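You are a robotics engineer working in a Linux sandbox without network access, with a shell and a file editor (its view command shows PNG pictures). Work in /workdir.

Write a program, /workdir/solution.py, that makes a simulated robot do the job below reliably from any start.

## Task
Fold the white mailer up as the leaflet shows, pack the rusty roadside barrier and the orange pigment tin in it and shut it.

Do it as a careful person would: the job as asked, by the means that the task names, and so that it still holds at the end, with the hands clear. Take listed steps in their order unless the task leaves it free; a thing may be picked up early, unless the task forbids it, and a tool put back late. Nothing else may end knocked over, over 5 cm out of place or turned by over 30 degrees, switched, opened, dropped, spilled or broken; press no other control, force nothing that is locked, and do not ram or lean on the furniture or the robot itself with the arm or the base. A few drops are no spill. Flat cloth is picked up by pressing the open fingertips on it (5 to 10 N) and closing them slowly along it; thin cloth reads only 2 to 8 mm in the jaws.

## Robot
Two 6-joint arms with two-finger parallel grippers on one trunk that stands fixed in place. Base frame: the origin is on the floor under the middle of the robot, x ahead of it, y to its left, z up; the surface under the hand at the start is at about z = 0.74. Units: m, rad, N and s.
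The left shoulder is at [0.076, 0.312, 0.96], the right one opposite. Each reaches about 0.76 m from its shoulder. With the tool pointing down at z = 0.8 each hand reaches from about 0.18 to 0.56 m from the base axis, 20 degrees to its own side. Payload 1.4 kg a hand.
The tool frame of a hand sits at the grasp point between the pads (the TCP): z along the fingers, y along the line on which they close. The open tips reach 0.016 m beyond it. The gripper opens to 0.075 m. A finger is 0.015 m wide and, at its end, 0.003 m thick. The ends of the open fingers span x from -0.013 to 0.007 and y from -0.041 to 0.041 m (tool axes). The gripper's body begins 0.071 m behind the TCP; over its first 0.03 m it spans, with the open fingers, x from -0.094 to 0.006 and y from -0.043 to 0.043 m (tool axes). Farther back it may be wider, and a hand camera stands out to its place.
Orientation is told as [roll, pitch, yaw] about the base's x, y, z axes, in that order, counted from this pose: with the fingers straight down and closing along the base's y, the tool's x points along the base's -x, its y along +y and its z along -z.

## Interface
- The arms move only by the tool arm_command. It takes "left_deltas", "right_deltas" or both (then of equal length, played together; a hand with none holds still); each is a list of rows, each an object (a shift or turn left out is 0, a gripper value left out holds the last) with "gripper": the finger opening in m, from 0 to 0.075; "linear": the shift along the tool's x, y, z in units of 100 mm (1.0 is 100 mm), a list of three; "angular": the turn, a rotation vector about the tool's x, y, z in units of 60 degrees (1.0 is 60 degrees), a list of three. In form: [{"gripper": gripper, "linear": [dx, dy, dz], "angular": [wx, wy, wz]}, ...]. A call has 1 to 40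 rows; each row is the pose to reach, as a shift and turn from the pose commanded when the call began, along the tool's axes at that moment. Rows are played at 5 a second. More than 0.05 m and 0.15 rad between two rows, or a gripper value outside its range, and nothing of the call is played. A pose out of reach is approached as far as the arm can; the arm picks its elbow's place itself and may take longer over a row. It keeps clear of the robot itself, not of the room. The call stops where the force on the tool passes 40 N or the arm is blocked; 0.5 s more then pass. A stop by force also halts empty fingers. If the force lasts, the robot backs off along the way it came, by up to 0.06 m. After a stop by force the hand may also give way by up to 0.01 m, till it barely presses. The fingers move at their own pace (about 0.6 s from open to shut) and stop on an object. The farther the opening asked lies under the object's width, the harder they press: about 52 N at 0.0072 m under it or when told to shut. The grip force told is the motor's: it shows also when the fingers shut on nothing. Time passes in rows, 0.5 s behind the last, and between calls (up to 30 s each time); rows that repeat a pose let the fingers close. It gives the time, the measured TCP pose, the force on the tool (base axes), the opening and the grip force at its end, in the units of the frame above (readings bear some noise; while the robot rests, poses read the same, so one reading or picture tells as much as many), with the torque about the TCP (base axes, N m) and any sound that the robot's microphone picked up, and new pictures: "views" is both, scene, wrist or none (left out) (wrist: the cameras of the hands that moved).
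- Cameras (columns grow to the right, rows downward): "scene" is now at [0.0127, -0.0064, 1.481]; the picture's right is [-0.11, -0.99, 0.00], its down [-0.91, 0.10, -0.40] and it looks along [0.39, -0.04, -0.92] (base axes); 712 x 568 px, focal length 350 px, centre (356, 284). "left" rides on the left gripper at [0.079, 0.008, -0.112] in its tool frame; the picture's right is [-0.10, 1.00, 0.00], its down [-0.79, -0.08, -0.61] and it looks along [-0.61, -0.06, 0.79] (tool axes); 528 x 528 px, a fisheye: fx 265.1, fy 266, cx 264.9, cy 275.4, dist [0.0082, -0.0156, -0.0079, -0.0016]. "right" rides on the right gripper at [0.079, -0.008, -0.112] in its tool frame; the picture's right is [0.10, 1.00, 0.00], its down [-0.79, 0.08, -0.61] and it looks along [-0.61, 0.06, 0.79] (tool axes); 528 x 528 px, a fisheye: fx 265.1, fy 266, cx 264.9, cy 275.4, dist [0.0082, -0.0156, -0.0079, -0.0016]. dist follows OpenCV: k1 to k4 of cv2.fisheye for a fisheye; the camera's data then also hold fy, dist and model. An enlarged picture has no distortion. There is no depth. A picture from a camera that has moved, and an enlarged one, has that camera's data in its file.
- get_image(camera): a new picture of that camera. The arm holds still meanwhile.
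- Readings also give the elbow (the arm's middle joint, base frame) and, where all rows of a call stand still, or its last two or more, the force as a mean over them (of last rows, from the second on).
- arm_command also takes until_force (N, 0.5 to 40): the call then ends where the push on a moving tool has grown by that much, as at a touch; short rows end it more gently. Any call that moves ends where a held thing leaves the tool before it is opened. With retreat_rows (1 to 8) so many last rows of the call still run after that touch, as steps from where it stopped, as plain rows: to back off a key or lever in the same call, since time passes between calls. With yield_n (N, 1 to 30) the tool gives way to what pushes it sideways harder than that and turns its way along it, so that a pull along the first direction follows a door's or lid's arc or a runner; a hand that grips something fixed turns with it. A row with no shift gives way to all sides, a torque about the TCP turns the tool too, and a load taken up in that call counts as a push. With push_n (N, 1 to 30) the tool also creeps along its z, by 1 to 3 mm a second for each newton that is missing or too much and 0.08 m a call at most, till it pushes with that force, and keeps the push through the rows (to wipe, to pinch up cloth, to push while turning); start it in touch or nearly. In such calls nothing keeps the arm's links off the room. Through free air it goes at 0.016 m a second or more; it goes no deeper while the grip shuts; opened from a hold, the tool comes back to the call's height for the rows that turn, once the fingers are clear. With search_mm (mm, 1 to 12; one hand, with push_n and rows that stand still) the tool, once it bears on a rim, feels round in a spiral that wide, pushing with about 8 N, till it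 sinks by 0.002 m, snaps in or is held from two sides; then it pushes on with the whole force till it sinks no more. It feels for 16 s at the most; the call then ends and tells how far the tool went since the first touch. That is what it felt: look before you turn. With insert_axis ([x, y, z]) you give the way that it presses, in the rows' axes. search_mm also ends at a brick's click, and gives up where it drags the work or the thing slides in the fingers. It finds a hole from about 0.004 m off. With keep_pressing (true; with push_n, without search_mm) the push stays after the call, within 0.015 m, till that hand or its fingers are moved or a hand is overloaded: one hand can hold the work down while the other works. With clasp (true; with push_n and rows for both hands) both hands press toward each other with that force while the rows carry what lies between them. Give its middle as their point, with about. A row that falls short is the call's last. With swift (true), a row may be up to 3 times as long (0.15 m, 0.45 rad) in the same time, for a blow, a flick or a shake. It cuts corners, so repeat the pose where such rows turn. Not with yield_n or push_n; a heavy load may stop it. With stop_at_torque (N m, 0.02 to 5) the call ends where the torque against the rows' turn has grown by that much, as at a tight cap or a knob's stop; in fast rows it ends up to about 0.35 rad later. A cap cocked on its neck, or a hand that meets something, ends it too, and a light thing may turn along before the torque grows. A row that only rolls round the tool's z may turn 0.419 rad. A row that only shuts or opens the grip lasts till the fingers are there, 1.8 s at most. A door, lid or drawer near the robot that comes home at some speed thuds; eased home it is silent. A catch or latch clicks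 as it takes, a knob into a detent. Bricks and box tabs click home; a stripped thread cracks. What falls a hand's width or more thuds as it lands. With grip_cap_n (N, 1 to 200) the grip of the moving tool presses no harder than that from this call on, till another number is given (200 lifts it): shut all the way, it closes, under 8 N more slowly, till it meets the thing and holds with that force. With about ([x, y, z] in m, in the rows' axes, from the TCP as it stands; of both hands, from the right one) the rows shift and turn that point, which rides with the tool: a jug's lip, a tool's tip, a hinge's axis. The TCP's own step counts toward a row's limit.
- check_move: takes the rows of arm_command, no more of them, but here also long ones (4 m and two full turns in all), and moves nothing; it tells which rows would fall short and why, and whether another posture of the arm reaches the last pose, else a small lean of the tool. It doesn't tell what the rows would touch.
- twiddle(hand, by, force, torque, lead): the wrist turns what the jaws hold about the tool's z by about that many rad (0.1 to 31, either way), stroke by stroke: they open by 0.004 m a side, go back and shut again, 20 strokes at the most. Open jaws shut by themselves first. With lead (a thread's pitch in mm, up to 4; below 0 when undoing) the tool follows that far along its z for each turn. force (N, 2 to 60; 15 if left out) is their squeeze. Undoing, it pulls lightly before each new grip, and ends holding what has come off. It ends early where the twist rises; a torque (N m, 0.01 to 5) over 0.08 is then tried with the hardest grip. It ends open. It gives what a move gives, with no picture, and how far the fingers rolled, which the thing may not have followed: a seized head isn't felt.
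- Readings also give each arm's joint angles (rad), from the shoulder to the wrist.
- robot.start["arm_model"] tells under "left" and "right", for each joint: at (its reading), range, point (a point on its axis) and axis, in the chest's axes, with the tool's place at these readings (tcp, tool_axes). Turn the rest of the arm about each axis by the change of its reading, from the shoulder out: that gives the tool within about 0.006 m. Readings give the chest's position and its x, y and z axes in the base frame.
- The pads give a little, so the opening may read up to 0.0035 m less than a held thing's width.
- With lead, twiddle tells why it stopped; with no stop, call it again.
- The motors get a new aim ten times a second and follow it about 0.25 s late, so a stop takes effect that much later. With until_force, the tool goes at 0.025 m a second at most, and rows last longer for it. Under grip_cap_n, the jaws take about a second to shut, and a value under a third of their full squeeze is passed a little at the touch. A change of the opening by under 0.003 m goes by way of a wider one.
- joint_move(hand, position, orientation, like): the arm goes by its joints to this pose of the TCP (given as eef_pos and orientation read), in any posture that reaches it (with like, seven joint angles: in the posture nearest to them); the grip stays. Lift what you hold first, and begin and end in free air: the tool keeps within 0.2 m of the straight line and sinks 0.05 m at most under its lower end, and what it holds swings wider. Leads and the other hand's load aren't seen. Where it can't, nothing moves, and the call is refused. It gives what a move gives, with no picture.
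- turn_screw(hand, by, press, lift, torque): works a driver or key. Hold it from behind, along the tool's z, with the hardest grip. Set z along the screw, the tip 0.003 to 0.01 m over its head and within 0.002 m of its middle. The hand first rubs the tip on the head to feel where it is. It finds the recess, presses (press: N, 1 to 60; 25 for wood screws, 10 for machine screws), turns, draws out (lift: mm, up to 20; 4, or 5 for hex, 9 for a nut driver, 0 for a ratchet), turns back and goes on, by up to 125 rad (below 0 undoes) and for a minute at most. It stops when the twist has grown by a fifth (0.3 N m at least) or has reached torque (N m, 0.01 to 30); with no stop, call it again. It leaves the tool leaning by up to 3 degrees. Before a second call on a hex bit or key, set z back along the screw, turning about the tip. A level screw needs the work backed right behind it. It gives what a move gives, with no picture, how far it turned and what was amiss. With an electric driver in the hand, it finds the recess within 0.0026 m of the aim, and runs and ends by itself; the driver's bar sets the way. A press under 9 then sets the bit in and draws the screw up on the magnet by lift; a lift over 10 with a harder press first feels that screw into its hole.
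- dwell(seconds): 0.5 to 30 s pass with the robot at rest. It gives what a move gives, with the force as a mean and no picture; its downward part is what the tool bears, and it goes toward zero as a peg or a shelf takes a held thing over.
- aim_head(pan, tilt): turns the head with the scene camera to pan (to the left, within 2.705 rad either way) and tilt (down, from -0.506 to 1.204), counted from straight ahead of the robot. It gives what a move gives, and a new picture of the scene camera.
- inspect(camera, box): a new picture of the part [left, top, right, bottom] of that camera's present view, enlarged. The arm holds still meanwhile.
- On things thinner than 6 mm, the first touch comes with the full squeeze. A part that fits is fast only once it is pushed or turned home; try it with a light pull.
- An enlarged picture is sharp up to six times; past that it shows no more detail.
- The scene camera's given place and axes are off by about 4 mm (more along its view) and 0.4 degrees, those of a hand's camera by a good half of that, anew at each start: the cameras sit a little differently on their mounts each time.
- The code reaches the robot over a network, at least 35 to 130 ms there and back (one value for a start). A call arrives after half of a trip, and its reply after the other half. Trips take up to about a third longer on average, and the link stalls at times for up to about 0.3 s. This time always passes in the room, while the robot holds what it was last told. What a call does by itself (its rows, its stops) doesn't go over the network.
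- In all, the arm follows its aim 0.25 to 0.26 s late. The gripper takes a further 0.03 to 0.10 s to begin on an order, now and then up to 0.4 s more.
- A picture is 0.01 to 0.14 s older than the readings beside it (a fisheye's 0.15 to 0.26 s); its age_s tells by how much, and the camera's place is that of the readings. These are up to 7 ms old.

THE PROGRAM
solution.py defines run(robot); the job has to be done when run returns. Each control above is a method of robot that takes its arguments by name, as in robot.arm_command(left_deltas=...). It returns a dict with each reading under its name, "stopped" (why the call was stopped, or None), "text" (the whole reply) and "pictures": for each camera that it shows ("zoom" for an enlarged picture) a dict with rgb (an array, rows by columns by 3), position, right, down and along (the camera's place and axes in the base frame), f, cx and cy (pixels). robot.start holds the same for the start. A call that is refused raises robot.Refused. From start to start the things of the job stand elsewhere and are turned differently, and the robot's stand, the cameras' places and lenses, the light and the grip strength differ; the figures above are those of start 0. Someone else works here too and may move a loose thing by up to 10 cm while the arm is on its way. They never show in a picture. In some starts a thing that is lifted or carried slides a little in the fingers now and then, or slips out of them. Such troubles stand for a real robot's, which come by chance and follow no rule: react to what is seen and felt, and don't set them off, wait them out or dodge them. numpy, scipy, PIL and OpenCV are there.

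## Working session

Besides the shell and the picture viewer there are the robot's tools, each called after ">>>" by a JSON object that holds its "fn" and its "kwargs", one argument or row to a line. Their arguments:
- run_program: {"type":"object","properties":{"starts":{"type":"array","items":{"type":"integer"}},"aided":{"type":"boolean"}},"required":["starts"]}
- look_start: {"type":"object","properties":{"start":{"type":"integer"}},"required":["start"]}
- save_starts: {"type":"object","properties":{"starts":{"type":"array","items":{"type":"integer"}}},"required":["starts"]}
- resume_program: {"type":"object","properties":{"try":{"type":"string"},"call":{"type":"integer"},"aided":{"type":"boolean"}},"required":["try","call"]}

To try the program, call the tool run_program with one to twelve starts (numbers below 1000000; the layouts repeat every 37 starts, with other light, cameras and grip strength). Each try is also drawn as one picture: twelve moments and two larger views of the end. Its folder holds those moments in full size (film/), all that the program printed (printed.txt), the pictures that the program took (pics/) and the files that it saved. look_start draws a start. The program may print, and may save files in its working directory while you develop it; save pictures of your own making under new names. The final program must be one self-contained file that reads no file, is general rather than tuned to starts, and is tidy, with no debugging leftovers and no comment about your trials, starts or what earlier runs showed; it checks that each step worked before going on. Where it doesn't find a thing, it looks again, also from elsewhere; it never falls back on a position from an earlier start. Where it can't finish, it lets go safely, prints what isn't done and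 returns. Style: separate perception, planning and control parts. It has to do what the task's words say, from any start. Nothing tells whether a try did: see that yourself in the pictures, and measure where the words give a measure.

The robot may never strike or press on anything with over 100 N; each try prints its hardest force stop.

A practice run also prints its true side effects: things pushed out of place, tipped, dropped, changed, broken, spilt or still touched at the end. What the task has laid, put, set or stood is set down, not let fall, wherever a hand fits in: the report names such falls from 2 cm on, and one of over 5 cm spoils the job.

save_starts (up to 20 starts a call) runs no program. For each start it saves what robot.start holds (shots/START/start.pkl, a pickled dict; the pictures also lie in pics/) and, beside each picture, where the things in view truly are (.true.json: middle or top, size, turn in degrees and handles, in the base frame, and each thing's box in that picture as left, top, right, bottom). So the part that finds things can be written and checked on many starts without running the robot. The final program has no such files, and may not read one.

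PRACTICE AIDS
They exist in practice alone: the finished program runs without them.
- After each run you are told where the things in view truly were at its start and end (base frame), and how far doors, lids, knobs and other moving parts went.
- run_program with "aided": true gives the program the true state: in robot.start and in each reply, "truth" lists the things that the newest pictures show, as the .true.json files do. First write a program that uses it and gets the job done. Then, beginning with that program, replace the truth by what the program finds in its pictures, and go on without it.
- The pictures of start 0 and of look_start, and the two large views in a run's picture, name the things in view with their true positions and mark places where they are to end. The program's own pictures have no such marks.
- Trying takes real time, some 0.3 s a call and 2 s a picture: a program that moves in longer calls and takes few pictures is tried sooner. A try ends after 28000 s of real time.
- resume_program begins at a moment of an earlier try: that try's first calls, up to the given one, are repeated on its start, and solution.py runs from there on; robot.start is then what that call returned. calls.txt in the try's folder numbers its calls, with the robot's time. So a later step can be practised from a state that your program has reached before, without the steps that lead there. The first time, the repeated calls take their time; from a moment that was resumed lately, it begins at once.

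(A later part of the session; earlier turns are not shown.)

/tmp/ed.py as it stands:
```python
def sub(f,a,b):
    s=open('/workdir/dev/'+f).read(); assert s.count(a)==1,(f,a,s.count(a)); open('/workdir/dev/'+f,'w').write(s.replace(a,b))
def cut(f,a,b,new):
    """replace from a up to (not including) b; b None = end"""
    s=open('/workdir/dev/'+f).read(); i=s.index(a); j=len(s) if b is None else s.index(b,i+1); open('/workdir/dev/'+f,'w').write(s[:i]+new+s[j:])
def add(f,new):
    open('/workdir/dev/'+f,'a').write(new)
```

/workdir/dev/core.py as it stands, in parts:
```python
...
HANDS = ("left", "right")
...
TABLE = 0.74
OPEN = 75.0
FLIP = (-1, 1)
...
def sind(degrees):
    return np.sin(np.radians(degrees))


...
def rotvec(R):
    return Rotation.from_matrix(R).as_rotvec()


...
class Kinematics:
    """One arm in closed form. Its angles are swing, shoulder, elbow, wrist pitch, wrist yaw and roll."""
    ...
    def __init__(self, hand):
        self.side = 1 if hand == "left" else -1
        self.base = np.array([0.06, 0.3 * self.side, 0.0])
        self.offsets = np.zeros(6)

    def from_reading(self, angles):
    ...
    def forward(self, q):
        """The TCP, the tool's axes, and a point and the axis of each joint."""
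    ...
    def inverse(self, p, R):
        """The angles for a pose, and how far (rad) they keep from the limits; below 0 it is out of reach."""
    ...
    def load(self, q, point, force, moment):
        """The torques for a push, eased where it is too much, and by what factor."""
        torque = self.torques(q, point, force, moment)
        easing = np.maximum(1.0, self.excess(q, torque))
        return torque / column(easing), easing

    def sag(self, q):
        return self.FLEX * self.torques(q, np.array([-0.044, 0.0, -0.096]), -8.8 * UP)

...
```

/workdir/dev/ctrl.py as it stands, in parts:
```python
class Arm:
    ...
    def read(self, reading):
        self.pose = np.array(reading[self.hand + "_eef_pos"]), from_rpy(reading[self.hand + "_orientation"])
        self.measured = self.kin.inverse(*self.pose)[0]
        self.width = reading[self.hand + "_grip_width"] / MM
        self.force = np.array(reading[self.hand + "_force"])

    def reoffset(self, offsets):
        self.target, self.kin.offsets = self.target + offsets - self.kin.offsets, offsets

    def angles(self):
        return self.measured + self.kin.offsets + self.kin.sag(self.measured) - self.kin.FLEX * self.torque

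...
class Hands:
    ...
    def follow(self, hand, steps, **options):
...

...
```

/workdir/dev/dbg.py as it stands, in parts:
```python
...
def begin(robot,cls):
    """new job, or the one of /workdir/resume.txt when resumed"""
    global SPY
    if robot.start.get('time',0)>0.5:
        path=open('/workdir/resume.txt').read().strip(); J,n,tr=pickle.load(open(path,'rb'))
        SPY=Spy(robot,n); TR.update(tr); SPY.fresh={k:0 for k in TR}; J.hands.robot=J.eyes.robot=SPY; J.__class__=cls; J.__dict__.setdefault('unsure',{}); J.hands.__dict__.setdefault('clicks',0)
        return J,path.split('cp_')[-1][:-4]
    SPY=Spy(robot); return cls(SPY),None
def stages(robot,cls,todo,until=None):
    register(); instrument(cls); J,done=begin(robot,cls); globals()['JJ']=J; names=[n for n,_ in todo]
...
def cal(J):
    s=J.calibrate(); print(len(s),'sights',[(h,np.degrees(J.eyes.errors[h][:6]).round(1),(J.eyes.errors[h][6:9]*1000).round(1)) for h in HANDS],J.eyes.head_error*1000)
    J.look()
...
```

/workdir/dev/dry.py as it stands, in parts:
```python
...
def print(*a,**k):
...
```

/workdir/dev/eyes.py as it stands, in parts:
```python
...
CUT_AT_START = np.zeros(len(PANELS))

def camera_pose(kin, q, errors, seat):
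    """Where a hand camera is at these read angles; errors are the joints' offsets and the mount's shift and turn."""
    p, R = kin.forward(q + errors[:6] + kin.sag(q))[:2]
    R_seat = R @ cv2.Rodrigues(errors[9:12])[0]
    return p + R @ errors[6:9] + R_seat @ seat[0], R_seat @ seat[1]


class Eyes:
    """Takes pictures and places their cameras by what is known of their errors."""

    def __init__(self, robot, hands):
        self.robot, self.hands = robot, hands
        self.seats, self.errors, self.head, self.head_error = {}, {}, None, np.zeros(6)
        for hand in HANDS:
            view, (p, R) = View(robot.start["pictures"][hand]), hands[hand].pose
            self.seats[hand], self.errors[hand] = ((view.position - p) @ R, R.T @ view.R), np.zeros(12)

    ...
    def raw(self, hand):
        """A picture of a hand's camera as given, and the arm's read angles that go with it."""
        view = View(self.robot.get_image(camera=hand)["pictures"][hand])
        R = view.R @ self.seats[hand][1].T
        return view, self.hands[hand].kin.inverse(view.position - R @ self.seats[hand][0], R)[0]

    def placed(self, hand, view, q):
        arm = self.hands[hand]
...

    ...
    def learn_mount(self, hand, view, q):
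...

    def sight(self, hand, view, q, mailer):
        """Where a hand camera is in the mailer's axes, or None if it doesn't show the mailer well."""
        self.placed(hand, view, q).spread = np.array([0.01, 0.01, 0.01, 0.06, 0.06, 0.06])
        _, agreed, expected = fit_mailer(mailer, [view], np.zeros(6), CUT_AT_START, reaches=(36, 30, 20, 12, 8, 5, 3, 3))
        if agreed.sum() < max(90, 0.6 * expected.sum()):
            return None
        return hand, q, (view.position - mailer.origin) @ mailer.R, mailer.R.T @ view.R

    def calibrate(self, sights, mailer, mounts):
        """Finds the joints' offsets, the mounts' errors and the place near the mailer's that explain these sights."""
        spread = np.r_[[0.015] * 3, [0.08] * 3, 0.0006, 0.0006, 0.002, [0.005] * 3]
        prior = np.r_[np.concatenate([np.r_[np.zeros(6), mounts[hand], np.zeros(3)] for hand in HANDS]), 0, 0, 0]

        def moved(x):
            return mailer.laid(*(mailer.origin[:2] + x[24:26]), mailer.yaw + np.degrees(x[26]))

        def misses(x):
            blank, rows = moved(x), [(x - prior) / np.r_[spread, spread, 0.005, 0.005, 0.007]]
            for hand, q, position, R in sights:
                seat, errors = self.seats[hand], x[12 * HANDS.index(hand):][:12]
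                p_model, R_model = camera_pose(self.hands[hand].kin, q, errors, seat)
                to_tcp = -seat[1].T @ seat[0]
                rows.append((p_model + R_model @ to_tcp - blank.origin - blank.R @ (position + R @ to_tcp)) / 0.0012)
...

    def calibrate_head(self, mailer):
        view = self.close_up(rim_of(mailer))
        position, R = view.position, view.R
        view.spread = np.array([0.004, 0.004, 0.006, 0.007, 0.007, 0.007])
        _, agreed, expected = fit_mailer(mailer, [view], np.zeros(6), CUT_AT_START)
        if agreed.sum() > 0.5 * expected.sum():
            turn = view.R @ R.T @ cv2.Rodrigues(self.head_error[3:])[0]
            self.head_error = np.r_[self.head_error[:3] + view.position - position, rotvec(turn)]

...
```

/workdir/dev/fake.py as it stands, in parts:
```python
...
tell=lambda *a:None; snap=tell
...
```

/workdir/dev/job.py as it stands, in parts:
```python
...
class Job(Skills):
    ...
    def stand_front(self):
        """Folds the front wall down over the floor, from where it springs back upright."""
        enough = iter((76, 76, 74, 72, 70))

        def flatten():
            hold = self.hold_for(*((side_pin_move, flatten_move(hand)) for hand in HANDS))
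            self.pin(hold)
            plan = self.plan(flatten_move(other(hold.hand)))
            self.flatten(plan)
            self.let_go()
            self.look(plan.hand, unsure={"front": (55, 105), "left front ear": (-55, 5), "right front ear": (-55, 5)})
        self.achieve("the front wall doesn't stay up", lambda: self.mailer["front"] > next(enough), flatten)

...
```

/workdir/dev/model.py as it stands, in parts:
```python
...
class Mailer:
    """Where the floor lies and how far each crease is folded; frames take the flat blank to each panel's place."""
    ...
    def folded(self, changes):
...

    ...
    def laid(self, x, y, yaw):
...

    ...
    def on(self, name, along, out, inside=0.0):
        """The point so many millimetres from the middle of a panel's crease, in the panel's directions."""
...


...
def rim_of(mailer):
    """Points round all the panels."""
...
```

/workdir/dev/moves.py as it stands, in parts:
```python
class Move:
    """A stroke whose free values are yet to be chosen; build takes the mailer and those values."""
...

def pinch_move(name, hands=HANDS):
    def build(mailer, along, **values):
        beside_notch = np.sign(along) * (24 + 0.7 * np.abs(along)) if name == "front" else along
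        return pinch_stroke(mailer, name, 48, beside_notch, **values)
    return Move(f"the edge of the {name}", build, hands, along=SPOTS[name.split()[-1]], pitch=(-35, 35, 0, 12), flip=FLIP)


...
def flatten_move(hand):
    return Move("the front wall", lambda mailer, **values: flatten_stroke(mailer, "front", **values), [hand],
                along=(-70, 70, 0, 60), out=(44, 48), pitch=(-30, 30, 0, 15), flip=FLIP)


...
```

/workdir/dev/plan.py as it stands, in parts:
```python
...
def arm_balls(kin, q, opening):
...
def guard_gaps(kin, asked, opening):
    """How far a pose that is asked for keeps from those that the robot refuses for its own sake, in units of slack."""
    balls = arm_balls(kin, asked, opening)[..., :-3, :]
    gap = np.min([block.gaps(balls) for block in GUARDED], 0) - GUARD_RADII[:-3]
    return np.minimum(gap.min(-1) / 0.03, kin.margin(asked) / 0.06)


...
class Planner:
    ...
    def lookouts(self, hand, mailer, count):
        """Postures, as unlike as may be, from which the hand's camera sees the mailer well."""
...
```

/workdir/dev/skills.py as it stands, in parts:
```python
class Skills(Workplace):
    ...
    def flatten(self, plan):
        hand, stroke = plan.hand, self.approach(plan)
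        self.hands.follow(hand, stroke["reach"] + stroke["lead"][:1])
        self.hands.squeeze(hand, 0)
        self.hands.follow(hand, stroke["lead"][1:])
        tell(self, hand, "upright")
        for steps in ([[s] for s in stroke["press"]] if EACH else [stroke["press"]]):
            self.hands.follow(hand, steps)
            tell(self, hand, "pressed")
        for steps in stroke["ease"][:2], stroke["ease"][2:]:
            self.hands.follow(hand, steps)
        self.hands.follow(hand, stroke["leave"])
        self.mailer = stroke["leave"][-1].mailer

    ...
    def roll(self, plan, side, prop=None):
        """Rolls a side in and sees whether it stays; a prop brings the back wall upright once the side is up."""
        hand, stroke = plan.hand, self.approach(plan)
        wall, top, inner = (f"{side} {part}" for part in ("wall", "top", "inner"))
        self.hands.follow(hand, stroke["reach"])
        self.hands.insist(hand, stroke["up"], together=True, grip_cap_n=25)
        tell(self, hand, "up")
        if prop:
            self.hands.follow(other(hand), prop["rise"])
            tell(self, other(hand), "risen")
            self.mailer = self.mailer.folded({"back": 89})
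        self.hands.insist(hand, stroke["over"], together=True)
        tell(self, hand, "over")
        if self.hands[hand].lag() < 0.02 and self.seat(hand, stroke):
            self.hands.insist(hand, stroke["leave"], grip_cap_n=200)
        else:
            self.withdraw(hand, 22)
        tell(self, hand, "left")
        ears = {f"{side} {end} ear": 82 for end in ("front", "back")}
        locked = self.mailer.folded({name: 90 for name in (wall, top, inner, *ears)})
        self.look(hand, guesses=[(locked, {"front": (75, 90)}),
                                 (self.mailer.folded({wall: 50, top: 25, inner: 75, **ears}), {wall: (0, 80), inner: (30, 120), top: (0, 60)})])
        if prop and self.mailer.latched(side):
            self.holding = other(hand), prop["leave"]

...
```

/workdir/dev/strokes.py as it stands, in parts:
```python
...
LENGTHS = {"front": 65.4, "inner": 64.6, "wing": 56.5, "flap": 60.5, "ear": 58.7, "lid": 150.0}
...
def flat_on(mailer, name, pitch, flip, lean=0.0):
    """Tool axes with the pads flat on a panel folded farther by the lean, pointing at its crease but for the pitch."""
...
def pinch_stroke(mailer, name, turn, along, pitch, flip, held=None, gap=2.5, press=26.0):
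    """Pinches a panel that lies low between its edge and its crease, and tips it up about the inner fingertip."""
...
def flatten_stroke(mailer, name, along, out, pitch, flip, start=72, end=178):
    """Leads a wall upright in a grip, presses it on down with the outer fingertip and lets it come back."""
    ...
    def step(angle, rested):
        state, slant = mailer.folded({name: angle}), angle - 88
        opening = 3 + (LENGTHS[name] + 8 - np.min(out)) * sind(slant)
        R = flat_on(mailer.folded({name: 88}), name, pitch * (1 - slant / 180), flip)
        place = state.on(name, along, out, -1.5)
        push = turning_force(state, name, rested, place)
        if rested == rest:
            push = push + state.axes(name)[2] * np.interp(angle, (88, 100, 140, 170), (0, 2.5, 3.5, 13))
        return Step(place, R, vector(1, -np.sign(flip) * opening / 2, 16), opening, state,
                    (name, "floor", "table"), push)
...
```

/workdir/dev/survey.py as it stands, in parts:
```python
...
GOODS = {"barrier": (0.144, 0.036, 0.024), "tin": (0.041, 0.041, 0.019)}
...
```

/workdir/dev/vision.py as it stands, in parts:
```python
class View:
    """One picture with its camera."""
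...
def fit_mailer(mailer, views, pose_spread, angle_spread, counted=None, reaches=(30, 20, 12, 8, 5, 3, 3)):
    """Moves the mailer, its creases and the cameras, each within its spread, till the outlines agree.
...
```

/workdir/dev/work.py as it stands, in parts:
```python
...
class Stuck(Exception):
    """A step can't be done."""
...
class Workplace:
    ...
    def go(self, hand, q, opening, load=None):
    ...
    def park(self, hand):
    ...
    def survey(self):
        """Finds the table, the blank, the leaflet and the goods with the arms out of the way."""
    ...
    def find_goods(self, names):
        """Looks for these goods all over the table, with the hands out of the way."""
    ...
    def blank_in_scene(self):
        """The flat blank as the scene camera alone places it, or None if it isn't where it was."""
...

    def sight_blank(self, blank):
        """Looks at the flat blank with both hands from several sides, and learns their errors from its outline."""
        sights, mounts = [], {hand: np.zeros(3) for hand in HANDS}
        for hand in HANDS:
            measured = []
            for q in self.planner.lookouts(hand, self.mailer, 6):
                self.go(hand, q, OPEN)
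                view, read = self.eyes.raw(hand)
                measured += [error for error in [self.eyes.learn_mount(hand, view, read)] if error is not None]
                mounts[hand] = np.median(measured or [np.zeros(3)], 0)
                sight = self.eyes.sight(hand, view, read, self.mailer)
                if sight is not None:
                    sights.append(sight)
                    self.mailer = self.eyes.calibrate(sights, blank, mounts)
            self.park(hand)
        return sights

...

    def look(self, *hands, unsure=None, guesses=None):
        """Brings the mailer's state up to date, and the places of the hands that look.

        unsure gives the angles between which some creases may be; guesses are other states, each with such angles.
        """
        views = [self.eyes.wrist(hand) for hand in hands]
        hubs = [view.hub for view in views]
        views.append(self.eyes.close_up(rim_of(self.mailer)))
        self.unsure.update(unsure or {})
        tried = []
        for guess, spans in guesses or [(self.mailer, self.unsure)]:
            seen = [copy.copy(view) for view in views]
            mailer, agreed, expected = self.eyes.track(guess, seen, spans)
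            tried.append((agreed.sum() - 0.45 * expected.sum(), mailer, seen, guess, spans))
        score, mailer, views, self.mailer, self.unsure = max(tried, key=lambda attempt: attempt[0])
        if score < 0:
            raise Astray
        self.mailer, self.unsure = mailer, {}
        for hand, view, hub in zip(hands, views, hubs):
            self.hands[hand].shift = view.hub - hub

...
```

```bash
cd /workdir; cat > /tmp/t4.py <<'EOF'
exec(open('/workdir/dev/t30.py').read())
D=pickle.load(open('/tmp/sights.pkl','rb'))
for S,(sights,true,errs,seats,bel) in D.items():
  kin={h:Kinematics(h) for h in HANDS}
  for label,pose,extra in (('true',true,0),('bel',bel,0),('true+base',true,1)):
    blank=Mailer([0,0,TABLE],np.eye(3)).laid(*pose); line=''
    for hand in HANDS:
        spread=np.r_[[0.015]*3,[0.08]*3,0.0006,0.0006,0.002,[0.005]*3,[0.01 if extra else 1e-6]*3]
        prior=np.r_[np.zeros(6),errs[hand][6:9],np.zeros(6)]
        def misses(x):
            rows=[(x-prior)/spread]
            for h,q,position,R in sights:
                if h!=hand: continue
                seat=seats[h]; p,Rm=camera_pose(kin[h],q,x[:12],seat); p=p+x[12:]; to=-seat[1].T@seat[0]
                rows.append((p+Rm@to-blank.origin-blank.R@(position+R@to))/0.0012); rows.append(rotvec(Rm@(blank.R@R).T)/0.006)
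            return np.concatenate(rows)
        r=least_squares(misses,prior,loss='soft_l1',x_scale=0.01); m=misses(r.x)[15:].reshape(-1,2,3)
        line+=f" | {hand[0]} cost {r.cost:.0f} pos {np.sqrt((m[:,0]**2).mean(0)*1.44).round(1)} rot {np.degrees(np.sqrt((m[:,1]**2).mean(0))*.006).round(1)} J{np.degrees(r.x[:6]).round(1)}"+(f" b{(r.x[12:]*1000).round()}" if extra else '')
    print(S,label,line)
EOF
time python3 /tmp/t4.py 2>&1 | cut -c1-260
```

```text
7 true  | l cost 72 pos [7.2 4.  3.7] rot [0.7 0.5 0.2] J[-1.9  1.6 -5.5  8.4  2.8 -0.7] | r cost 17 pos [1.5 1.7 1.7] rot [0.1 0.2 0.2] J[ 1.2 -1.2  2.8 -4.7 -1.1  0.5]
7 bel  | l cost 10 pos [0.8 0.5 1.1] rot [0.3 0.3 0.1] J[2.  0.4 0.1 4.2 3.4 0.5] | r cost 12 pos [1.5 0.8 1.4] rot [0.1 0.2 0.2] J[ 3.3  0.2  0.4 -3.6 -0.8  0.2]
7 true+base  | l cost 9 pos [0.5 0.6 0.8] rot [0.3 0.3 0.1] J[-0.4 -0.  -0.   4.8  3.4  0.5] b[20. -6. -3.] | r cost 9 pos [1.3 0.7 1.2] rot [0.2 0.2 0.2] J[ 0.2  0.5  0.1 -3.6 -0.5 -0.2] b[-12.  -3.   1.]
1 true  | l cost 37 pos [4.7 1.9 1.7] rot [0.8 0.1 0.1] J[ 0.4  0.4 -2.1  3.8 -0.9  4.3] | r cost 39 pos [2.6 3.7 2.6] rot [0.4 0.3 0.4] J[ 1.4 -2.6  4.4 -5.3 -1.6  3.2]
1 bel  | l cost 15 pos [0.8 0.8 0.9] rot [0.7 0.2 0.1] J[ 3.3 -0.2  0.4  2.  -0.8  4.8] | r cost 11 pos [1.  1.  1.7] rot [0.1 0.2 0.2] J[ 2.7 -0.1  0.1 -3.5 -1.2  2.3]
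1 true+base  | l cost 13 pos [0.7 0.7 0.9] rot [0.7 0.3 0.1] J[ 0.8 -0.3  0.6  1.9 -0.8  4.7] b[11. -3.  0.] | r cost 9 pos [0.7 0.9 1.6] rot [0.1 0.2 0.2] J[ 0.   0.1 -0.  -3.6 -1.1  2.1] b[-18.  -3.   2.]
4 true  | l cost 32 pos [4.1 2.2 1.3] rot [0.4 0.3 0.2] J[ 0.3  1.5 -3.1  4.6 -1.   1.5] | r cost 32 pos [1.7 1.7 4.1] rot [0.5 0.4 0.3] J[ 1.4 -1.7  2.6 -3.2 -2.5  1.8]
4 bel  | l cost 9 pos [0.4 0.4 0.7] rot [0.4 0.2 0.1] J[ 2.3  0.4 -0.3  2.9 -1.   1.2] | r cost 14 pos [1.1 0.9 2.6] rot [0.2 0.2 0.2] J[ 2.3 -0.2  0.5 -2.6 -1.7  0.7]
4 true+base  | l cost 7 pos [0.4 0.3 0.6] rot [0.4 0.2 0.1] J[-0.1  0.1 -0.3  3.2 -1.   1.2] b[12.  3. -2.] | r cost 11 pos [1.1 1.  1.8] rot [0.1 0.2 0.1] J[-0.4  0.5  0.3 -3.1 -1.6  0.4] b[-17.   3.   5.]
16 true  | l cost 53 pos [7.  2.  2.4] rot [0.5 0.2 0.3] J[-0.7 -2.   5.5 -8.7  3.3 -5.7] | r cost 8 pos [0.7 0.7 1.7] rot [0.1 0.2 0.2] J[-0.5  0.3  0.4  0.5 -0.3 -1.1]
16 bel  | l cost 14 pos [0.8 0.5 1.1] rot [0.6 0.2 0.3] J[-2.  -1.   1.  -5.2  3.3 -5.7] | r cost 9 pos [0.6 0.8 1.4] rot [0.2 0.2 0.1] J[-2.1  0.8 -0.5  0.9 -0.  -1.4]
16 true+base  | l cost 13 pos [0.7 0.6 0.8] rot [0.6 0.2 0.3] J[-0.7 -0.5  0.8 -5.5  3.3 -5.7] b[-20.  -1.   3.] | r cost 7 pos [0.6 0.7 1.3] rot [0.1 0.2 0.1] J[-0.7  0.7 -0.   0.5 -0.1 -1.3] b[-3. -0.  2.]
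6 true  | l cost 20 pos [2.2 1.6 0.7] rot [0.8 0.1 0.2] J[-0.6  0.1 -0.8  1.6  1.8 -0.6] | r cost 7 pos [0.6 0.9 1. ] rot [0.3 0.1 0.2] J[-0.7  0.5 -0.2  1.1 -0.2 -0.7]
6 bel  | l cost 11 pos [0.3 0.9 0.7] rot [0.7 0.2 0.1] J[-0.2 -0.4  0.6  1.   1.9 -0.5] | r cost 4 pos [0.3 0.7 1.1] rot [0.2 0.1 0.1] J[ 0.   0.4 -0.   1.  -0.3 -0.4]
6 true+base  | l cost 11 pos [0.3 0.8 0.7] rot [0.7 0.2 0.1] J[-0.4 -0.3  0.6  0.8  1.9 -0.5] b[ 5. -2.  1.] | r cost 4 pos [0.2 0.6 1.1] rot [0.2 0.1 0.1] J[-0.   0.4  0.3  0.8 -0.4 -0.3] b[ 5. -3.  1.]
0 true  | l cost 31 pos [4.5 1.5 2. ] rot [0.2 0.3 0.1] J[-0.1 -1.5  3.1 -5.1 -0.3  0.5] | r cost 40 pos [3.2 2.8 3.2] rot [0.4 0.5 0.4] J[ 0.5 -1.   2.7 -4.4  1.2 -2.6]
0 bel  | l cost 6 pos [0.6 1.1 0.5] rot [0.2 0.2 0.1] J[ 0.5 -0.6  0.3 -3.3 -0.5  0.7] | r cost 13 pos [1.  0.7 2.4] rot [0.2 0.2 0.1] J[-0.7  0.3 -0.1 -2.9  1.8 -3.7]
0 true+base  | l cost 5 pos [0.4 0.7 0.5] rot [0.2 0.2 0.1] J[-0.1 -0.5  0.3 -3.4 -0.4  0.4] b[-14.   4.   1.] | r cost 11 pos [0.7 0.5 1.5] rot [0.2 0.2 0.1] J[-1.1  1.1 -0.1 -3.7  1.9 -3.8] b[-18.  -0.   7.]
2 true  | l cost 17 pos [1.5 1.3 1.6] rot [0.4 0.4 0.2] J[-0.3 -1.   1.3 -1.5  0.2  0.5] | r cost 10 pos [0.8 1.3 1.3] rot [0.4 0.4 0.2] J[-0.2  0.5 -0.2  0.6 -1.7  0.8]
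2 bel  | l cost 7 pos [0.7 1.  0.6] rot [0.3 0.2 0.1] J[-0.6 -0.4  0.2 -1.1  0.1  1.1] | r cost 8 pos [0.9 0.9 1.5] rot [0.2 0.2 0.1] J[-0.5  0.4 -0.1  0.6 -1.9  1.4]
2 true+base  | l cost 6 pos [0.6 0.9 0.4] rot [0.3 0.2 0.1] J[ 0.5 -0.2  0.2 -1.3  0.1  1.2] b[-6. -4.  2.] | r cost 8 pos [0.9 0.7 1.6] rot [0.2 0.2 0.1] J[ 0.5  0.4  0.2  0.3 -2.   1.4] b[ 5. -3.  2.]
real	0m38.407s
user	0m28.228s
sys	0m0.149s
```

```bash
cd /workdir; for d in runs/063_start* runs/039_* runs/033_*; do echo $d; grep -A2 -E 'pressed [LR].*front=1[3-9]' $d/log.txt | grep -E 'pressed|look' | cut -c1-170 | sed -E 's/ (L|R)(be|inner)=[0-9]+//g' | tail -8; done 2>/dev/null | head -70; grep -n -E '"front"|front ear' dev/model.py; grep -n -B1 -A6 'def crease_moment\|def sprung_back' dev/model.py
```

```text
runs/063_start0
runs/063_start1
  [330] pressed L tip[-4, -13, 23] err[-4, -12, 18] w=29.9 F[2, -3, 22] | front=144 Lfe=-14 Rfe=-14 @408,150,-70
  [336] look 441/468 front=78 back=31 Ltop=-5 Rtop=-11 @424,176,-70 | true: Rtop=1 428,158,-72
  [350] pressed L tip[2, -9, 26] err[3, -8, 21] w=29.9 F[-1, -4, 24] | front=146 Lfe=-18 Rfe=-18 @429,158,-73
  [356] look 443/497 front=83 back=32 Lfe=-7 Ltop=-4 Rfe=-7 Rtop=-11 @426,177,-71 | true: Rtop=1 431,159,-73
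runs/063_start13
  [336] pressed L tip[-2, -15, 26] err[-2, -14, 20] w=29.2 F[0, -2, 26] | front=144 Lfe=-15 Rfe=-15 @429,102,-73
  [342] look 446/466 front=79 back=39 Lfe=-6 Ltop=-6 Rfe=-6 Rtop=-4 @429,95,-74 | true: Ltop=0 Rtop=0 431,102,-74
  [354] pressed L tip[-1, -9, 26] err[1, -9, 21] w=29.0 F[-2, -4, 23] | front=146 Lfe=-21 Rfe=-21 @432,103,-74
  [360] look 460/488 front=84 back=39 Lfe=-9 Ltop=-6 Rfe=-8 Rtop=-4 @433,97,-75 | true: Ltop=0 Rtop=1 435,104,-74
runs/063_start16
  [296] pressed L tip[-57, 5, 25] err[-1, 5, 20] w=29.5 F[-3, -3, 30] | front=145 Lfe=-16 Rfe=-17 @369,177,-103
  [302] look 467/477 front=78 back=38 Lfe=-7 Ltop=-4 Rfe=-7 Rtop=-4 @384,170,-105 | true: Ltop=0 Rtop=1 369,177,-103
  [314] pressed L tip[-1, -4, 25] err[0, -4, 20] w=29.1 F[-1, -2, 30] | front=149 Lfe=-27 Rfe=-27 @373,177,-104
  [320] look 523/556 front=85 back=39 Lfe=-13 Ltop=-4 Rfe=-13 Rtop=-4 @389,170,-106 | true: Rtop=1 374,177,-105
runs/063_start19
  [287] pressed L tip[-3, -10, 23] err[-2, -10, 18] w=29.1 F[-2, -4, 24] | front=145 Lfe=-18 Rfe=-18 @415,77,-87
  [293] look 452/491 front=80 back=39 Lfe=-7 Rfe=-7 Rtop=-4 @408,77,-87 | true: Rtop=1 417,77,-87
  [305] pressed L tip[0, -7, 24] err[0, -8, 19] w=28.1 F[-1, -4, 24] | front=147 Lfe=-22 Rfe=-22 @419,78,-88
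  [311] look 466/500 front=84 back=39 Lfe=-9 Rfe=-9 Rtop=-4 @411,78,-89 | true: Rtop=1 420,78,-89
runs/063_start2
runs/063_start4
  [291] pressed L tip[-3, -12, 23] err[-4, -12, 18] w=29.3 F[-3, -3, 23] | front=145 Lfe=-17 Rfe=-17 @434,73,-82
  [297] look 416/455 front=81 back=39 Lfe=-6 Ltop=-5 Rfe=-6 @432,84,-80 | true:  436,73,-82
  [309] pressed L tip[-1, -13, 23] err[-1, -11, 18] w=31.7 F[-1, -3, 25] | front=146 Lfe=-20 Rfe=-20 @437,74,-82
  [315] look 431/468 front=84 back=39 Lfe=-8 Ltop=-5 Rfe=-8 @436,85,-81 | true: Ltop=0 439,74,-83
runs/063_start6
  [338] pressed L tip[-4, -8, 26] err[-3, -8, 20] w=29.1 F[-1, -3, 29] | front=144 Lfe=-14 Rfe=-14 @369,203,-55
  [344] look 441/467 front=78 back=37 Lfe=-5 Ltop=-4 Rfe=-5 @364,206,-56 | true: Ltop=0 369,204,-56
  [375] pressed L tip[-3, -9, 25] err[0, -9, 20] w=28.3 F[0, -3, 30] | front=147 Lfe=-22 Rfe=-22 @389,218,-59
  [381] look 489/517 front=83 back=37 Lfe=-10 Ltop=-4 Rfe=-10 @385,223,-59 | true: Ltop=0 Rtop=1 391,220,-59
runs/063_start7
  [306] pressed L tip[44, -13, 23] err[-5, -12, 18] w=29.1 F[-1, -4, 27] | front=144 Lfe=-13 Rfe=-13 @346,154,-67
  [312] look 326/339 front=78 back=39 Ltop=-6 Rfe=-4 @334,170,-64 | true: Rtop=1 346,154,-67
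  [324] pressed L tip[17, -11, 24] err[-2, -10, 19] w=30.8 F[-1, -3, 30] | front=145 Lfe=-17 Rfe=-17 @347,155,-68
  [330] look 436/458 front=83 back=39 Lfe=-7 Ltop=-5 Rfe=-7 @340,174,-65 | true: Rtop=1 352,158,-68
runs/063_start8
  [330] pressed L tip[-5, -6, 25] err[-5, -7, 20] w=29.0 F[-3, -5, 25] | front=145 Lfe=-16 Rfe=-16 @425,87,-80
  [336] look 412/428 front=80 back=38 Lfe=-6 Rfe=-6 Rtop=-5 @433,87,-81 | true: Rtop=1 427,88,-81
  [348] pressed L tip[-4, -12, 23] err[-3, -10, 18] w=30.8 F[2, -2, 24] | front=146 Lfe=-20 Rfe=-20 @430,90,-82
  [354] look 442/467 front=84 back=38 Lfe=-8 Rfe=-8 Rtop=-5 @437,90,-83 | true: Rtop=1 431,90,-83
runs/039_start2
  [260] pressed R tip[35, -4, 22] err[9, -3, 17] w=31.3 F[-2, 0, 23] | front=145 back=37 Lfe=-18 Rfe=-18? @390,79,-86
  [266] look 440/460 [ 0.4 -0.3 -0.9] front=82 back=36 Lfe=-6 Ltop=-2 Rfe=-7 Rtop=-2 @392.7,76.4,-86.3 | front=83 back=37 Lfe=-7 
  [277] pressed R tip[34, -18, 42] err[3, 14, 0] w=17.3 F[0, -2, 1] | front=130 back=36 Lfe=-7 Rfe=-7? @396,79,-84
  [278] pressed R tip[34, -10, 35] err[3, 10, 0] w=23.5 F[4, -8, 3] | front=139 back=36 Lfe=-7 Rfe=-7? @396,79,-84
  [279] pressed R tip[34, -7, 31] err[3, 4, 4] w=28.9 F[1, -6, 9] | front=142 back=36 Lfe=-12 Rfe=-12? @396,79,-84
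  [280] pressed R tip[34, -4, 27] err[3, 0, 10] w=31.9 F[5, -10, 18] | front=146 back=36 Lfe=-20 Rfe=-20? @397,79,-84
  [281] pressed R tip[33, -3, 24] err[2, -1, 19] w=31.3 F[-1, -2, 22] | front=148 back=36 Lfe=-27 Rfe=-27? @397,79,-84
  [287] look 421/446 [ 0.1 -0.2 -0.6] front=86 back=36 Lfe=-11 Ltop=-2 Rfe=-11 Rtop=-3 @399.6,75.5,-84.3 | front=87 back=36 Lfe=-11 Lbe=
runs/033_start2
43:        Panel("front", "floor", (0, -61.5), (0, -1), [front_edge], front_edge + [(-94.8, -61.5), (94.8, -61.5)]),
54:        for end, t in (("front", -1), ("back", 1)):
162-
163:def sprung_back(folded):
164-    """The angle at which a crease comes to rest after it was folded so far."""
165-    return max(0.0, 0.6 * (folded - 16))
166-
167-
168:def crease_moment(name, rest, angle):
169-    """What it takes (N m) to hold a crease that rested at one angle at another."""
170-    panel = PANELS[INDEX[name]]
171-    length = np.ptp(panel.outline @ panel.axis[:2])
172-    rest = max(rest, 0.0)
173-    return (1.3 if "wall" in name else 0.7) * length * np.clip((angle - rest) / (rest / 1.5 + 16), 0, 1)
174-
```

```bash
cd /workdir; cat > /tmp/p.py <<'EOF'
from ed import *
sub('core.py','''        self.offsets = np.zeros(6)
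''','''        self.offsets, self.displaced = np.zeros(6), np.zeros(3)
''')
sub('ctrl.py','''np.array(reading[self.hand + "_eef_pos"]), from_rpy''','''self.kin.displaced + reading[self.hand + "_eef_pos"], from_rpy''')
cut('ctrl.py','    def reoffset','    def angles','''    def correct(self, offsets, displaced):
        """Takes on new figures for the joints' offsets and for how far the whole arm stands from where it reads."""
        kin, change = self.kin, displaced - self.kin.displaced
        self.pose, self.aim = ((p + change, R) for p, R in (self.pose, self.aim))
        self.target, kin.base = self.target + offsets - kin.offsets, kin.base + change
        kin.offsets, kin.displaced = offsets, displaced

''')
add('ctrl.py','''
    def dwell(self, seconds):
        self.robot.dwell(seconds=seconds)
''')
cut('eyes.py','def camera_pose','class Eyes','''def camera_pose(kin, q, errors, seat):
    """Where a hand camera is at these read angles.

    The errors are the joints' offsets, the mount's shift and turn, and the shift of the whole arm.
    """
    p, R = kin.forward(q + errors[:6] + kin.sag(q))[:2]
    R_seat = R @ cv2.Rodrigues(errors[9:12])[0]
    return p + errors[12:] - kin.displaced + R @ errors[6:9] + R_seat @ seat[0], R_seat @ seat[1]


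''')
sub('eyes.py','R.T @ view.R), np.zeros(12)','R.T @ view.R), np.zeros(15)')
sub('eyes.py','''        view = View(self.robot.get_image(camera=hand)["pictures"][hand])
        R = view.R @ self.seats[hand][1].T
        return view, self.hands[hand].kin.inverse(view.position - R @ self.seats[hand][0], R)[0]
''','''        view, kin = View(self.robot.get_image(camera=hand)["pictures"][hand]), self.hands[hand].kin
        view.position, R = view.position + kin.displaced, view.R @ self.seats[hand][1].T
        return view, kin.inverse(view.position - R @ self.seats[hand][0], R)[0]
''')
cut('eyes.py','    def sight(self','    def calibrate_head','''    def sight(self, hand, view, q, mailer):
        """The read angles and where a hand camera truly is, or None if it doesn't show the mailer well."""
        self.placed(hand, view, q).spread = np.array([0.012, 0.012, 0.01, 0.06, 0.06, 0.06])
        _, agreed, expected = fit_mailer(mailer, [view], np.zeros(6), CUT_AT_START, reaches=(36, 30, 20, 12, 8, 5, 3, 3))
        return (q, view.position, view.R) if agreed.sum() > max(90, 0.6 * expected.sum()) else None

    def calibrate(self, hand, sights, mount):
        """Finds the errors of an arm and its camera that explain these sights."""
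        arm, seat = self.hands[hand], self.seats[hand]
        prior, to_tcp = np.r_[np.zeros(6), mount, np.zeros(6)], -seat[1].T @ seat[0]
        spread = np.r_[[0.015] * 3, [0.08] * 3, 0.0006, 0.0006, 0.002, [0.005] * 3, 0.018, 0.009, 0.006]

        def misses(errors):
            rows = [(errors - prior) / spread]
            for q, position, R in sights:
                p_model, R_model = camera_pose(arm.kin, q, errors, seat)
                rows += [(p_model - position + (R_model - R) @ to_tcp) / 0.0012, rotvec(R_model @ R.T) / 0.006]
            return np.concatenate(rows)
        errors = self.errors[hand] = least_squares(misses, prior, loss="soft_l1", x_scale=0.01).x
        arm.correct(errors[:6].copy(), errors[12:].copy())

''')
cut('work.py','    def sight_blank','    def look(self','''    def sight_blank(self, hand):
        """Looks at the flat blank from several sides, and learns the hand's errors from its outline."""
        sights, mounts = [], []
        for q in self.planner.lookouts(hand, self.mailer, 6):
            self.go(hand, q, OPEN)
            view, read = self.eyes.raw(hand)
            mounts += [error for error in [self.eyes.learn_mount(hand, view, read)] if error is not None]
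            sights += filter(None, [self.eyes.sight(hand, view, read, self.mailer)])
            self.eyes.calibrate(hand, sights, np.median(mounts or [np.zeros(3)], 0))
        self.park(hand)
        return len(sights) > 2

    def calibrate(self):
        """Learns the errors of both arms and all cameras; the blank has to lie still meanwhile."""
        for _ in range(4):
            blank = self.blank_in_scene()
            if blank is not None:
                self.mailer = blank
                after = all(map(self.sight_blank, HANDS)) and self.blank_in_scene()
                if after and np.abs(rim_of(after) - rim_of(blank)).max() < 0.005:
                    self.eyes.calibrate_head(blank)
                    return self.find_goods(GOODS)
            for hand in HANDS:
                self.eyes.calibrate(hand, [], np.zeros(3))
            self.survey()
        raise Stuck("the flat mailer doesn't lie still")

''')
sub('plan.py','arm_balls(kin, asked, opening)[..., :-3, :]','arm_balls(kin, asked, opening)[..., :-3, :] - kin.displaced')
sub('dbg.py','''    s=J.calibrate(); print(len(s),'sights',[(h,np.degrees(J.eyes.errors[h][:6]).round(1),(J.eyes.errors[h][6:9]*1000).round(1)) for h in HANDS],J.eyes.head_error*1000)''',
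'''    J.calibrate(); print([(h,np.degrees(J.eyes.errors[h][:6]).round(1),(J.eyes.errors[h][12:]*1000).round()) for h in HANDS],(J.eyes.head_error*1000).round())''')
sub('dbg.py','''J.hands.__dict__.setdefault('clicks',0)
''','''J.hands.__dict__.setdefault('clicks',0)
        for h in HANDS:
            J.hands[h].kin.__dict__.setdefault('displaced',np.zeros(3)); J.eyes.errors[h]=np.r_[J.eyes.errors[h],0,0,0][:15]
''')
# flatten
sub('strokes.py','''        opening = 3 + (LENGTHS[name] + 8 - np.min(out)) * sind(slant)
        R = flat_on(mailer.folded({name: 88}), name, pitch * (1 - slant / 180), flip)
        place = state.on(name, along, out, -1.5)
''','''        opening = 3 + (LENGTHS[name] + 8 - np.min(out)) * sind(slant)
        R = flat_on(mailer.folded({name: 88}), name, pitch * (1 - slant / 180), flip)
        place = state.on(name, along, out + 5 * sind(slant), -1.5)
''')
sub('moves.py','''    return Move("the front wall", lambda mailer, **values: flatten_stroke(mailer, "front", **values), [hand],
                along=(-70, 70, 0, 60), out=(44, 48), pitch=(-30, 30, 0, 15), flip=FLIP)
''','''    def build(mailer, along, **values):
        return flatten_stroke(mailer, "front", beside_notch(along), **values)
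    return Move("the front wall", build, [hand], along=(-65, 65, 0, 60), out=(44, 48), pitch=(-30, 30, 0, 15), flip=FLIP)
''')
sub('moves.py','''def pinch_move(name, hands=HANDS):
    def build(mailer, along, **values):
        beside_notch = np.sign(along) * (24 + 0.7 * np.abs(along)) if name == "front" else along
        return pinch_stroke(mailer, name, 48, beside_notch, **values)
''','''def beside_notch(along):
    return np.sign(along) * (24 + 0.7 * np.abs(along))


def pinch_move(name, hands=HANDS):
    def build(mailer, along, **values):
        return pinch_stroke(mailer, name, 48, beside_notch(along) if name == "front" else along, **values)
''')
cut('skills.py','        for steps in ([[s] for s in stroke["press"]]','        for steps in stroke["ease"][:2]','''        for steps in stroke["press"], *[stroke["press"][-2:0:-1] + stroke["press"][2:]] * 2:
            self.hands.follow(hand, steps)
            tell(self, hand, "pressed")
            self.hands.dwell(2)
''')
sub('job.py','enough = iter((76, 76, 74, 72, 70))','enough = iter((83, 83, 82, 81, 70))')
cut('skills.py','        self.look(hand, guesses=[(locked','        if prop and self.mailer.latched','''        sprung = [(self.mailer.folded({wall: 50, top: bent, inner: 66 + bent / 2, **ears}),
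                   {wall: (28, 68), inner: (48, 95), top: (bent - 9, bent + 12)}) for bent in (8, 28)]
        self.look(hand, guesses=[(locked, {"front": (75, 90)}), *sprung])
''')
EOF
PYTHONPATH=dev python3 /tmp/p.py && ./mkd.sh e27; grep -n "calibrate\|reoffset\|errors" dev/fake.py dry.sh; W=170 ./lg.sh 064_start4 '>> right' | head -60
```

```text
>> right
plan(2) the floor L 3.7 x=62 y=42 lean_x=-23 lean_y=12 roll=107
[308] look 623/678 front=80 back=34 Lfe=76 Lbe=75 Linner=45 Rfe=77 Rbe=74 Rinner=31 @434,80,-85 | true: Linner=41 437,68,-87
[309] pinned L tip[-60, 40, 2] err[-2, -3, -1] w=0.0 F[1, 0, 20] | front=80 Rfe=77 @437,68,-87
plan(1) the right inner R 0.9 along=-19 out=38 pitch=35 flip=0
[312] look 595/697 front=80 back=33 Lfe=76 Lbe=75 Linner=46 Rfe=76 Rbe=74 Rinner=31 @432,80,-85 | true: Linner=41 437,68,-87
[314] gripped R tip[197, -15, 37] err[5, 3, 4] w=2.2 F[5, -3, 2] | Rinner=51 @439,68,-86
!! call 315  the arm can: row 24 (row 24: the arm would meet the other arm; short by 0.007 m and 0.035 rad)
[315] led R tip[91, -19, 108] err[0, 0, 0] w=2.2 F[5, -3, 3] | front=77 Rfe=84 Rwall=72 @437,69,-87
[318] look 509/578 front=76 back=33 Lfe=76 Lbe=75 Linner=46 Rfe=75 Rbe=74 Rwall=40 Rinner=47 @434,81,-85 | true: Linner=41 437,69,-87
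plan(2) the left back ear L 3.1 along=-5 out=29 pitch=32 flip=-1
[324] look 598/682 front=76 back=33 Lfe=76 Lbe=75 Linner=45 Rfe=76 Rbe=74 Rwall=33 Rinner=55 @435,82,-86 | true: Linner=41 437,70,-88
[326] gripped L tip[-99, 78, 49] err[-3, 1, 2] w=2.0 F[-2, -4, 1] | Lbe=88 Rfe=77 Rwall=40 Rinner=46 @437,74,-87 z2 tilt1
[327] led L tip[-89, 33, 50] err[-2, 4, 2] w=2.2 F[2, 4, 7] | back=68 @428,66,-87
plan(1) the right roll R 3.9 along=14 pitch=40 tilt=56
[330] look 473/664 front=76 back=67 Lfe=76 Lbe=89 Linner=44 Rfe=75 Rbe=74 Rwall=30 Rtop=11 Rinner=57 @425,79,-84 | true: Rinner=42 427,66,-87
[332] up R tip[97, 18, 73] err[0, 1, 1] w=59.8 F[1, 2, -4] | Lbe=90 Rfe=88 Rbe=88 Rwall=86 Rinner=58 @426,67,-87
[333] risen L tip[-90, 27, 42] err[-2, 1, 2] w=2.2 F[-2, 3, 10] |  @426,67,-87
[334] over R tip[84, 19, 54] err[-5, 1, 8] w=30.4 F[0, 0, 7] | back=90 Rfe=90 Rbe=90 Rwall=90 Rtop=15 Rinner=118 @426,68,-87
[336] down R tip[85, 32, 52] err[-2, 16, 38] w=29.0 F[4, -11, 22] | Lbe=87 Rtop=20 Rinner=116 @432,69,-84
[339] narrow R tip[86, 33, 51] err[-9, 17, 38] w=28.2 F[2, -8, 13] | Rtop=21 @432,69,-83
[342] left R tip[88, -4, 127] err[3, 2, -1] w=49.9 F[0, 1, -2] | Rfe=77 Rwall=51 Rinner=68 @432,69,-83
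[344] look 184/348 front=85 back=87 Lfe=75 Lbe=97 Linner=44 Rfe=90 Rbe=90 Rwall=91 Rtop=90 Rinner=90 @418,80,-81 | true: Lbe=87 Rfe=77 Rwall=51 Rinner=68 432,69,-83
[344] look 289/389 front=76 back=89 Lfe=76 Lbe=87 Linner=44 Rfe=82 Rbe=85 Rwall=47 Rinner=75 @429,80,-81 | true: Rfe=77 Rinner=68 432,69,-83
[347] look 441/525 front=76 back=42 Lfe=75 Lbe=75 Linner=44 Rfe=81 Rbe=77 Rwall=75 Rinner=75 @443,78,-85 | true: Rfe=77 Rwall=49 Rinner=68 444,66,-87
plan(2) the left back ear L 0.7 along=0 out=33 pitch=39 flip=-1
[351] look 510/633 front=76 back=42 Lfe=76 Lbe=75 Linner=44 Rfe=80 Rbe=75 Rwall=80 Rinner=76 @442,78,-85 | true: Linner=41 444,66,-87
[353] gripped L tip[-98, 65, 48] err[-2, 1, 0] w=2.2 F[-2, -5, 0] | back=42 Rbe=76 @447,69,-87 z1 tilt1
[354] led L tip[-94, 16, 45] err[-3, -2, 0] w=2.2 F[2, 5, 6] | back=68 @421,66,-86
plan(1) the right roll R 3.9 along=14 pitch=41 tilt=56
[357] look 432/623 front=76 back=67 Lfe=75 Lbe=88 Linner=44 Rfe=78 Rbe=74 Rwall=79 Rinner=74 @418,77,-84 | true: Rwall=49 Rinner=67 420,66,-86
[359] up R tip[88, 37, 98] err[-6, 19, 30] w=59.6 F[2, 2, 3] | Rwall=56 Rtop=12 Rinner=96 @420,65,-86
[360] risen L tip[-91, 27, 36] err[-2, -3, 1] w=2.2 F[-3, 0, 13] | Rbe=86 Rinner=98 @420,65,-86
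[361] over R tip[68, 40, 78] err[-20, 22, 31] w=26.8 F[1, 1, 8] | back=88 Rfe=108 Rbe=88 Rwall=71 @420,65,-86
[364] left R tip[72, 1, 154] err[1, 1, 0] w=48.8 F[0, 1, -1] | Rfe=79 Rwall=60 Rinner=68 @420,65,-86
[366] look 155/287 front=86 back=87 lid=-5 flap=4 Lfe=76 Lbe=88 Linner=44 Lwing=-4 Rfe=90 Rbe=90 Rwall=90 Rtop=90 Rinner=90 @403,76,-84 | true: lid=-1 flap=0 Lwing=1 Rinn
[366] look 275/381 front=74 back=89 Lfe=75 Lbe=89 Linner=44 Rfe=79 Rbe=85 Rwall=49 Rtop=25 Rinner=52 @417,75,-84 | true: Rinner=68 420,65,-86
[369] look 467/539 front=74 back=44 Lfe=75 Lbe=76 Linner=44 Rfe=79 Rbe=77 Rwall=47 Rtop=25 Rinner=52 @442,77,-86 | true: Linner=41 Rinner=68 444,66,-88
plan(2) the left back ear L 0.6 along=1 out=32 pitch=41 flip=-1
[373] look 594/685 front=74 back=43 Lfe=75 Lbe=75 Linner=44 Rfe=76 Rbe=75 Rwall=48 Rtop=25 Rinner=52 @442,78,-86 | true:  444,66,-88
[375] gripped L tip[-97, 67, 48] err[-1, 3, 1] w=2.2 F[-1, -4, 1] | front=75 back=43 Rfe=77 Rbe=76 Rwall=50 @448,68,-88
[376] led L tip[-93, 19, 44] err[-1, 0, 0] w=2.2 F[1, 3, 7] | back=68 @425,63,-85
plan(1) the right roll R 3.9 along=14 pitch=40 tilt=56
[379] look 540/685 front=74 back=67 Lfe=75 Lbe=87 Linner=44 Rfe=78 Rbe=75 Rwall=47 Rtop=24 Rinner=53 @423,75,-84 | true: Rinner=68 425,63,-86
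[381] up R tip[91, 26, 92] err[-6, 8, 18] w=59.6 F[1, 0, 2] | Rfe=87 Rbe=87 Rwall=84 @425,63,-85
[382] risen L tip[-92, 26, 36] err[-1, -2, 1] w=2.2 F[1, 4, 9] | Rbe=89 Rwall=82 @425,63,-85
[383] over R tip[84, 31, 71] err[-5, 13, 25] w=27.5 F[3, -4, 13] | Lbe=86 Rfe=91 Rwall=90 Rtop=13 Rinner=94 @427,65,-83
[386] left R tip[84, -5, 148] err[1, 2, -1] w=49.5 F[-3, 3, -1] | back=89 Rfe=77 Rbe=87 Rwall=58 Rinner=68 @427,64,-83
[388] look 163/324 front=85 back=86 lid=-4 flap=5 Lfe=75 Lbe=87 Linner=44 Lwing=-4 Rfe=90 Rbe=90 Rwall=90 Rtop=90 Rinner=90 @409,74,-81 | true: lid=-1 Lwing=1 Rfe=77 Rinn
[388] look 289/386 front=73 back=89 Lfe=75 Lbe=86 Linner=44 Rfe=80 Rbe=85 Rwall=49 Rtop=26 Rinner=53 @424,75,-81 | true: Rinner=68 427,64,-83
[391] look 479/545 front=73 back=44 Lfe=75 Lbe=76 Linner=44 Rfe=80 Rbe=78 Rwall=47 Rtop=25 Rinner=52 @443,75,-86 | true: Rinner=68 445,64,-88
plan(2) the left back ear L 0.6 along=1 out=33 pitch=41 flip=-0
[395] look 585/680 front=73 back=43 Lfe=75 Lbe=75 Linner=44 Rfe=76 Rbe=75 Rwall=48 Rtop=25 Rinner=52 @443,75,-86 | true:  445,64,-88
[397] gripped L tip[-98, 65, 48] err[-2, 3, 1] w=2.2 F[-2, -5, 0] | back=43 Lbe=88 Rbe=76 Rwall=50 @449,66,-88
[398] led L tip[-98, 14, 44] err[-4, -2, 0] w=2.2 F[3, 6, 6] | back=67 @420,66,-86
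plan(1) the right roll R 3.9 along=14 pitch=39 tilt=56
[401] look 519/668 front=73 back=66 Lfe=74 Lbe=88 Linner=44 Rfe=78 Rbe=75 Rwall=48 Rtop=23 Rinner=53 @417,78,-84 | true: Rinner=68 420,66,-86
[403] up R tip[97, 22, 78] err[0, 4, 5] w=60.3 F[1, -2, 1] | Rfe=84 Rbe=83 Rwall=75 @420,67,-86
[404] risen L tip[-91, 28, 35] err[-3, -3, 1] w=2.2 F[1, 2, 8] | Rbe=88 @420,67,-86
[405] over R tip[84, 18, 55] err[-5, 1, 9] w=32.1 F[5, -5, 11] | Rfe=91 Rbe=90 Rwall=90 Rtop=16 Rinner=113 @420,67,-86
```

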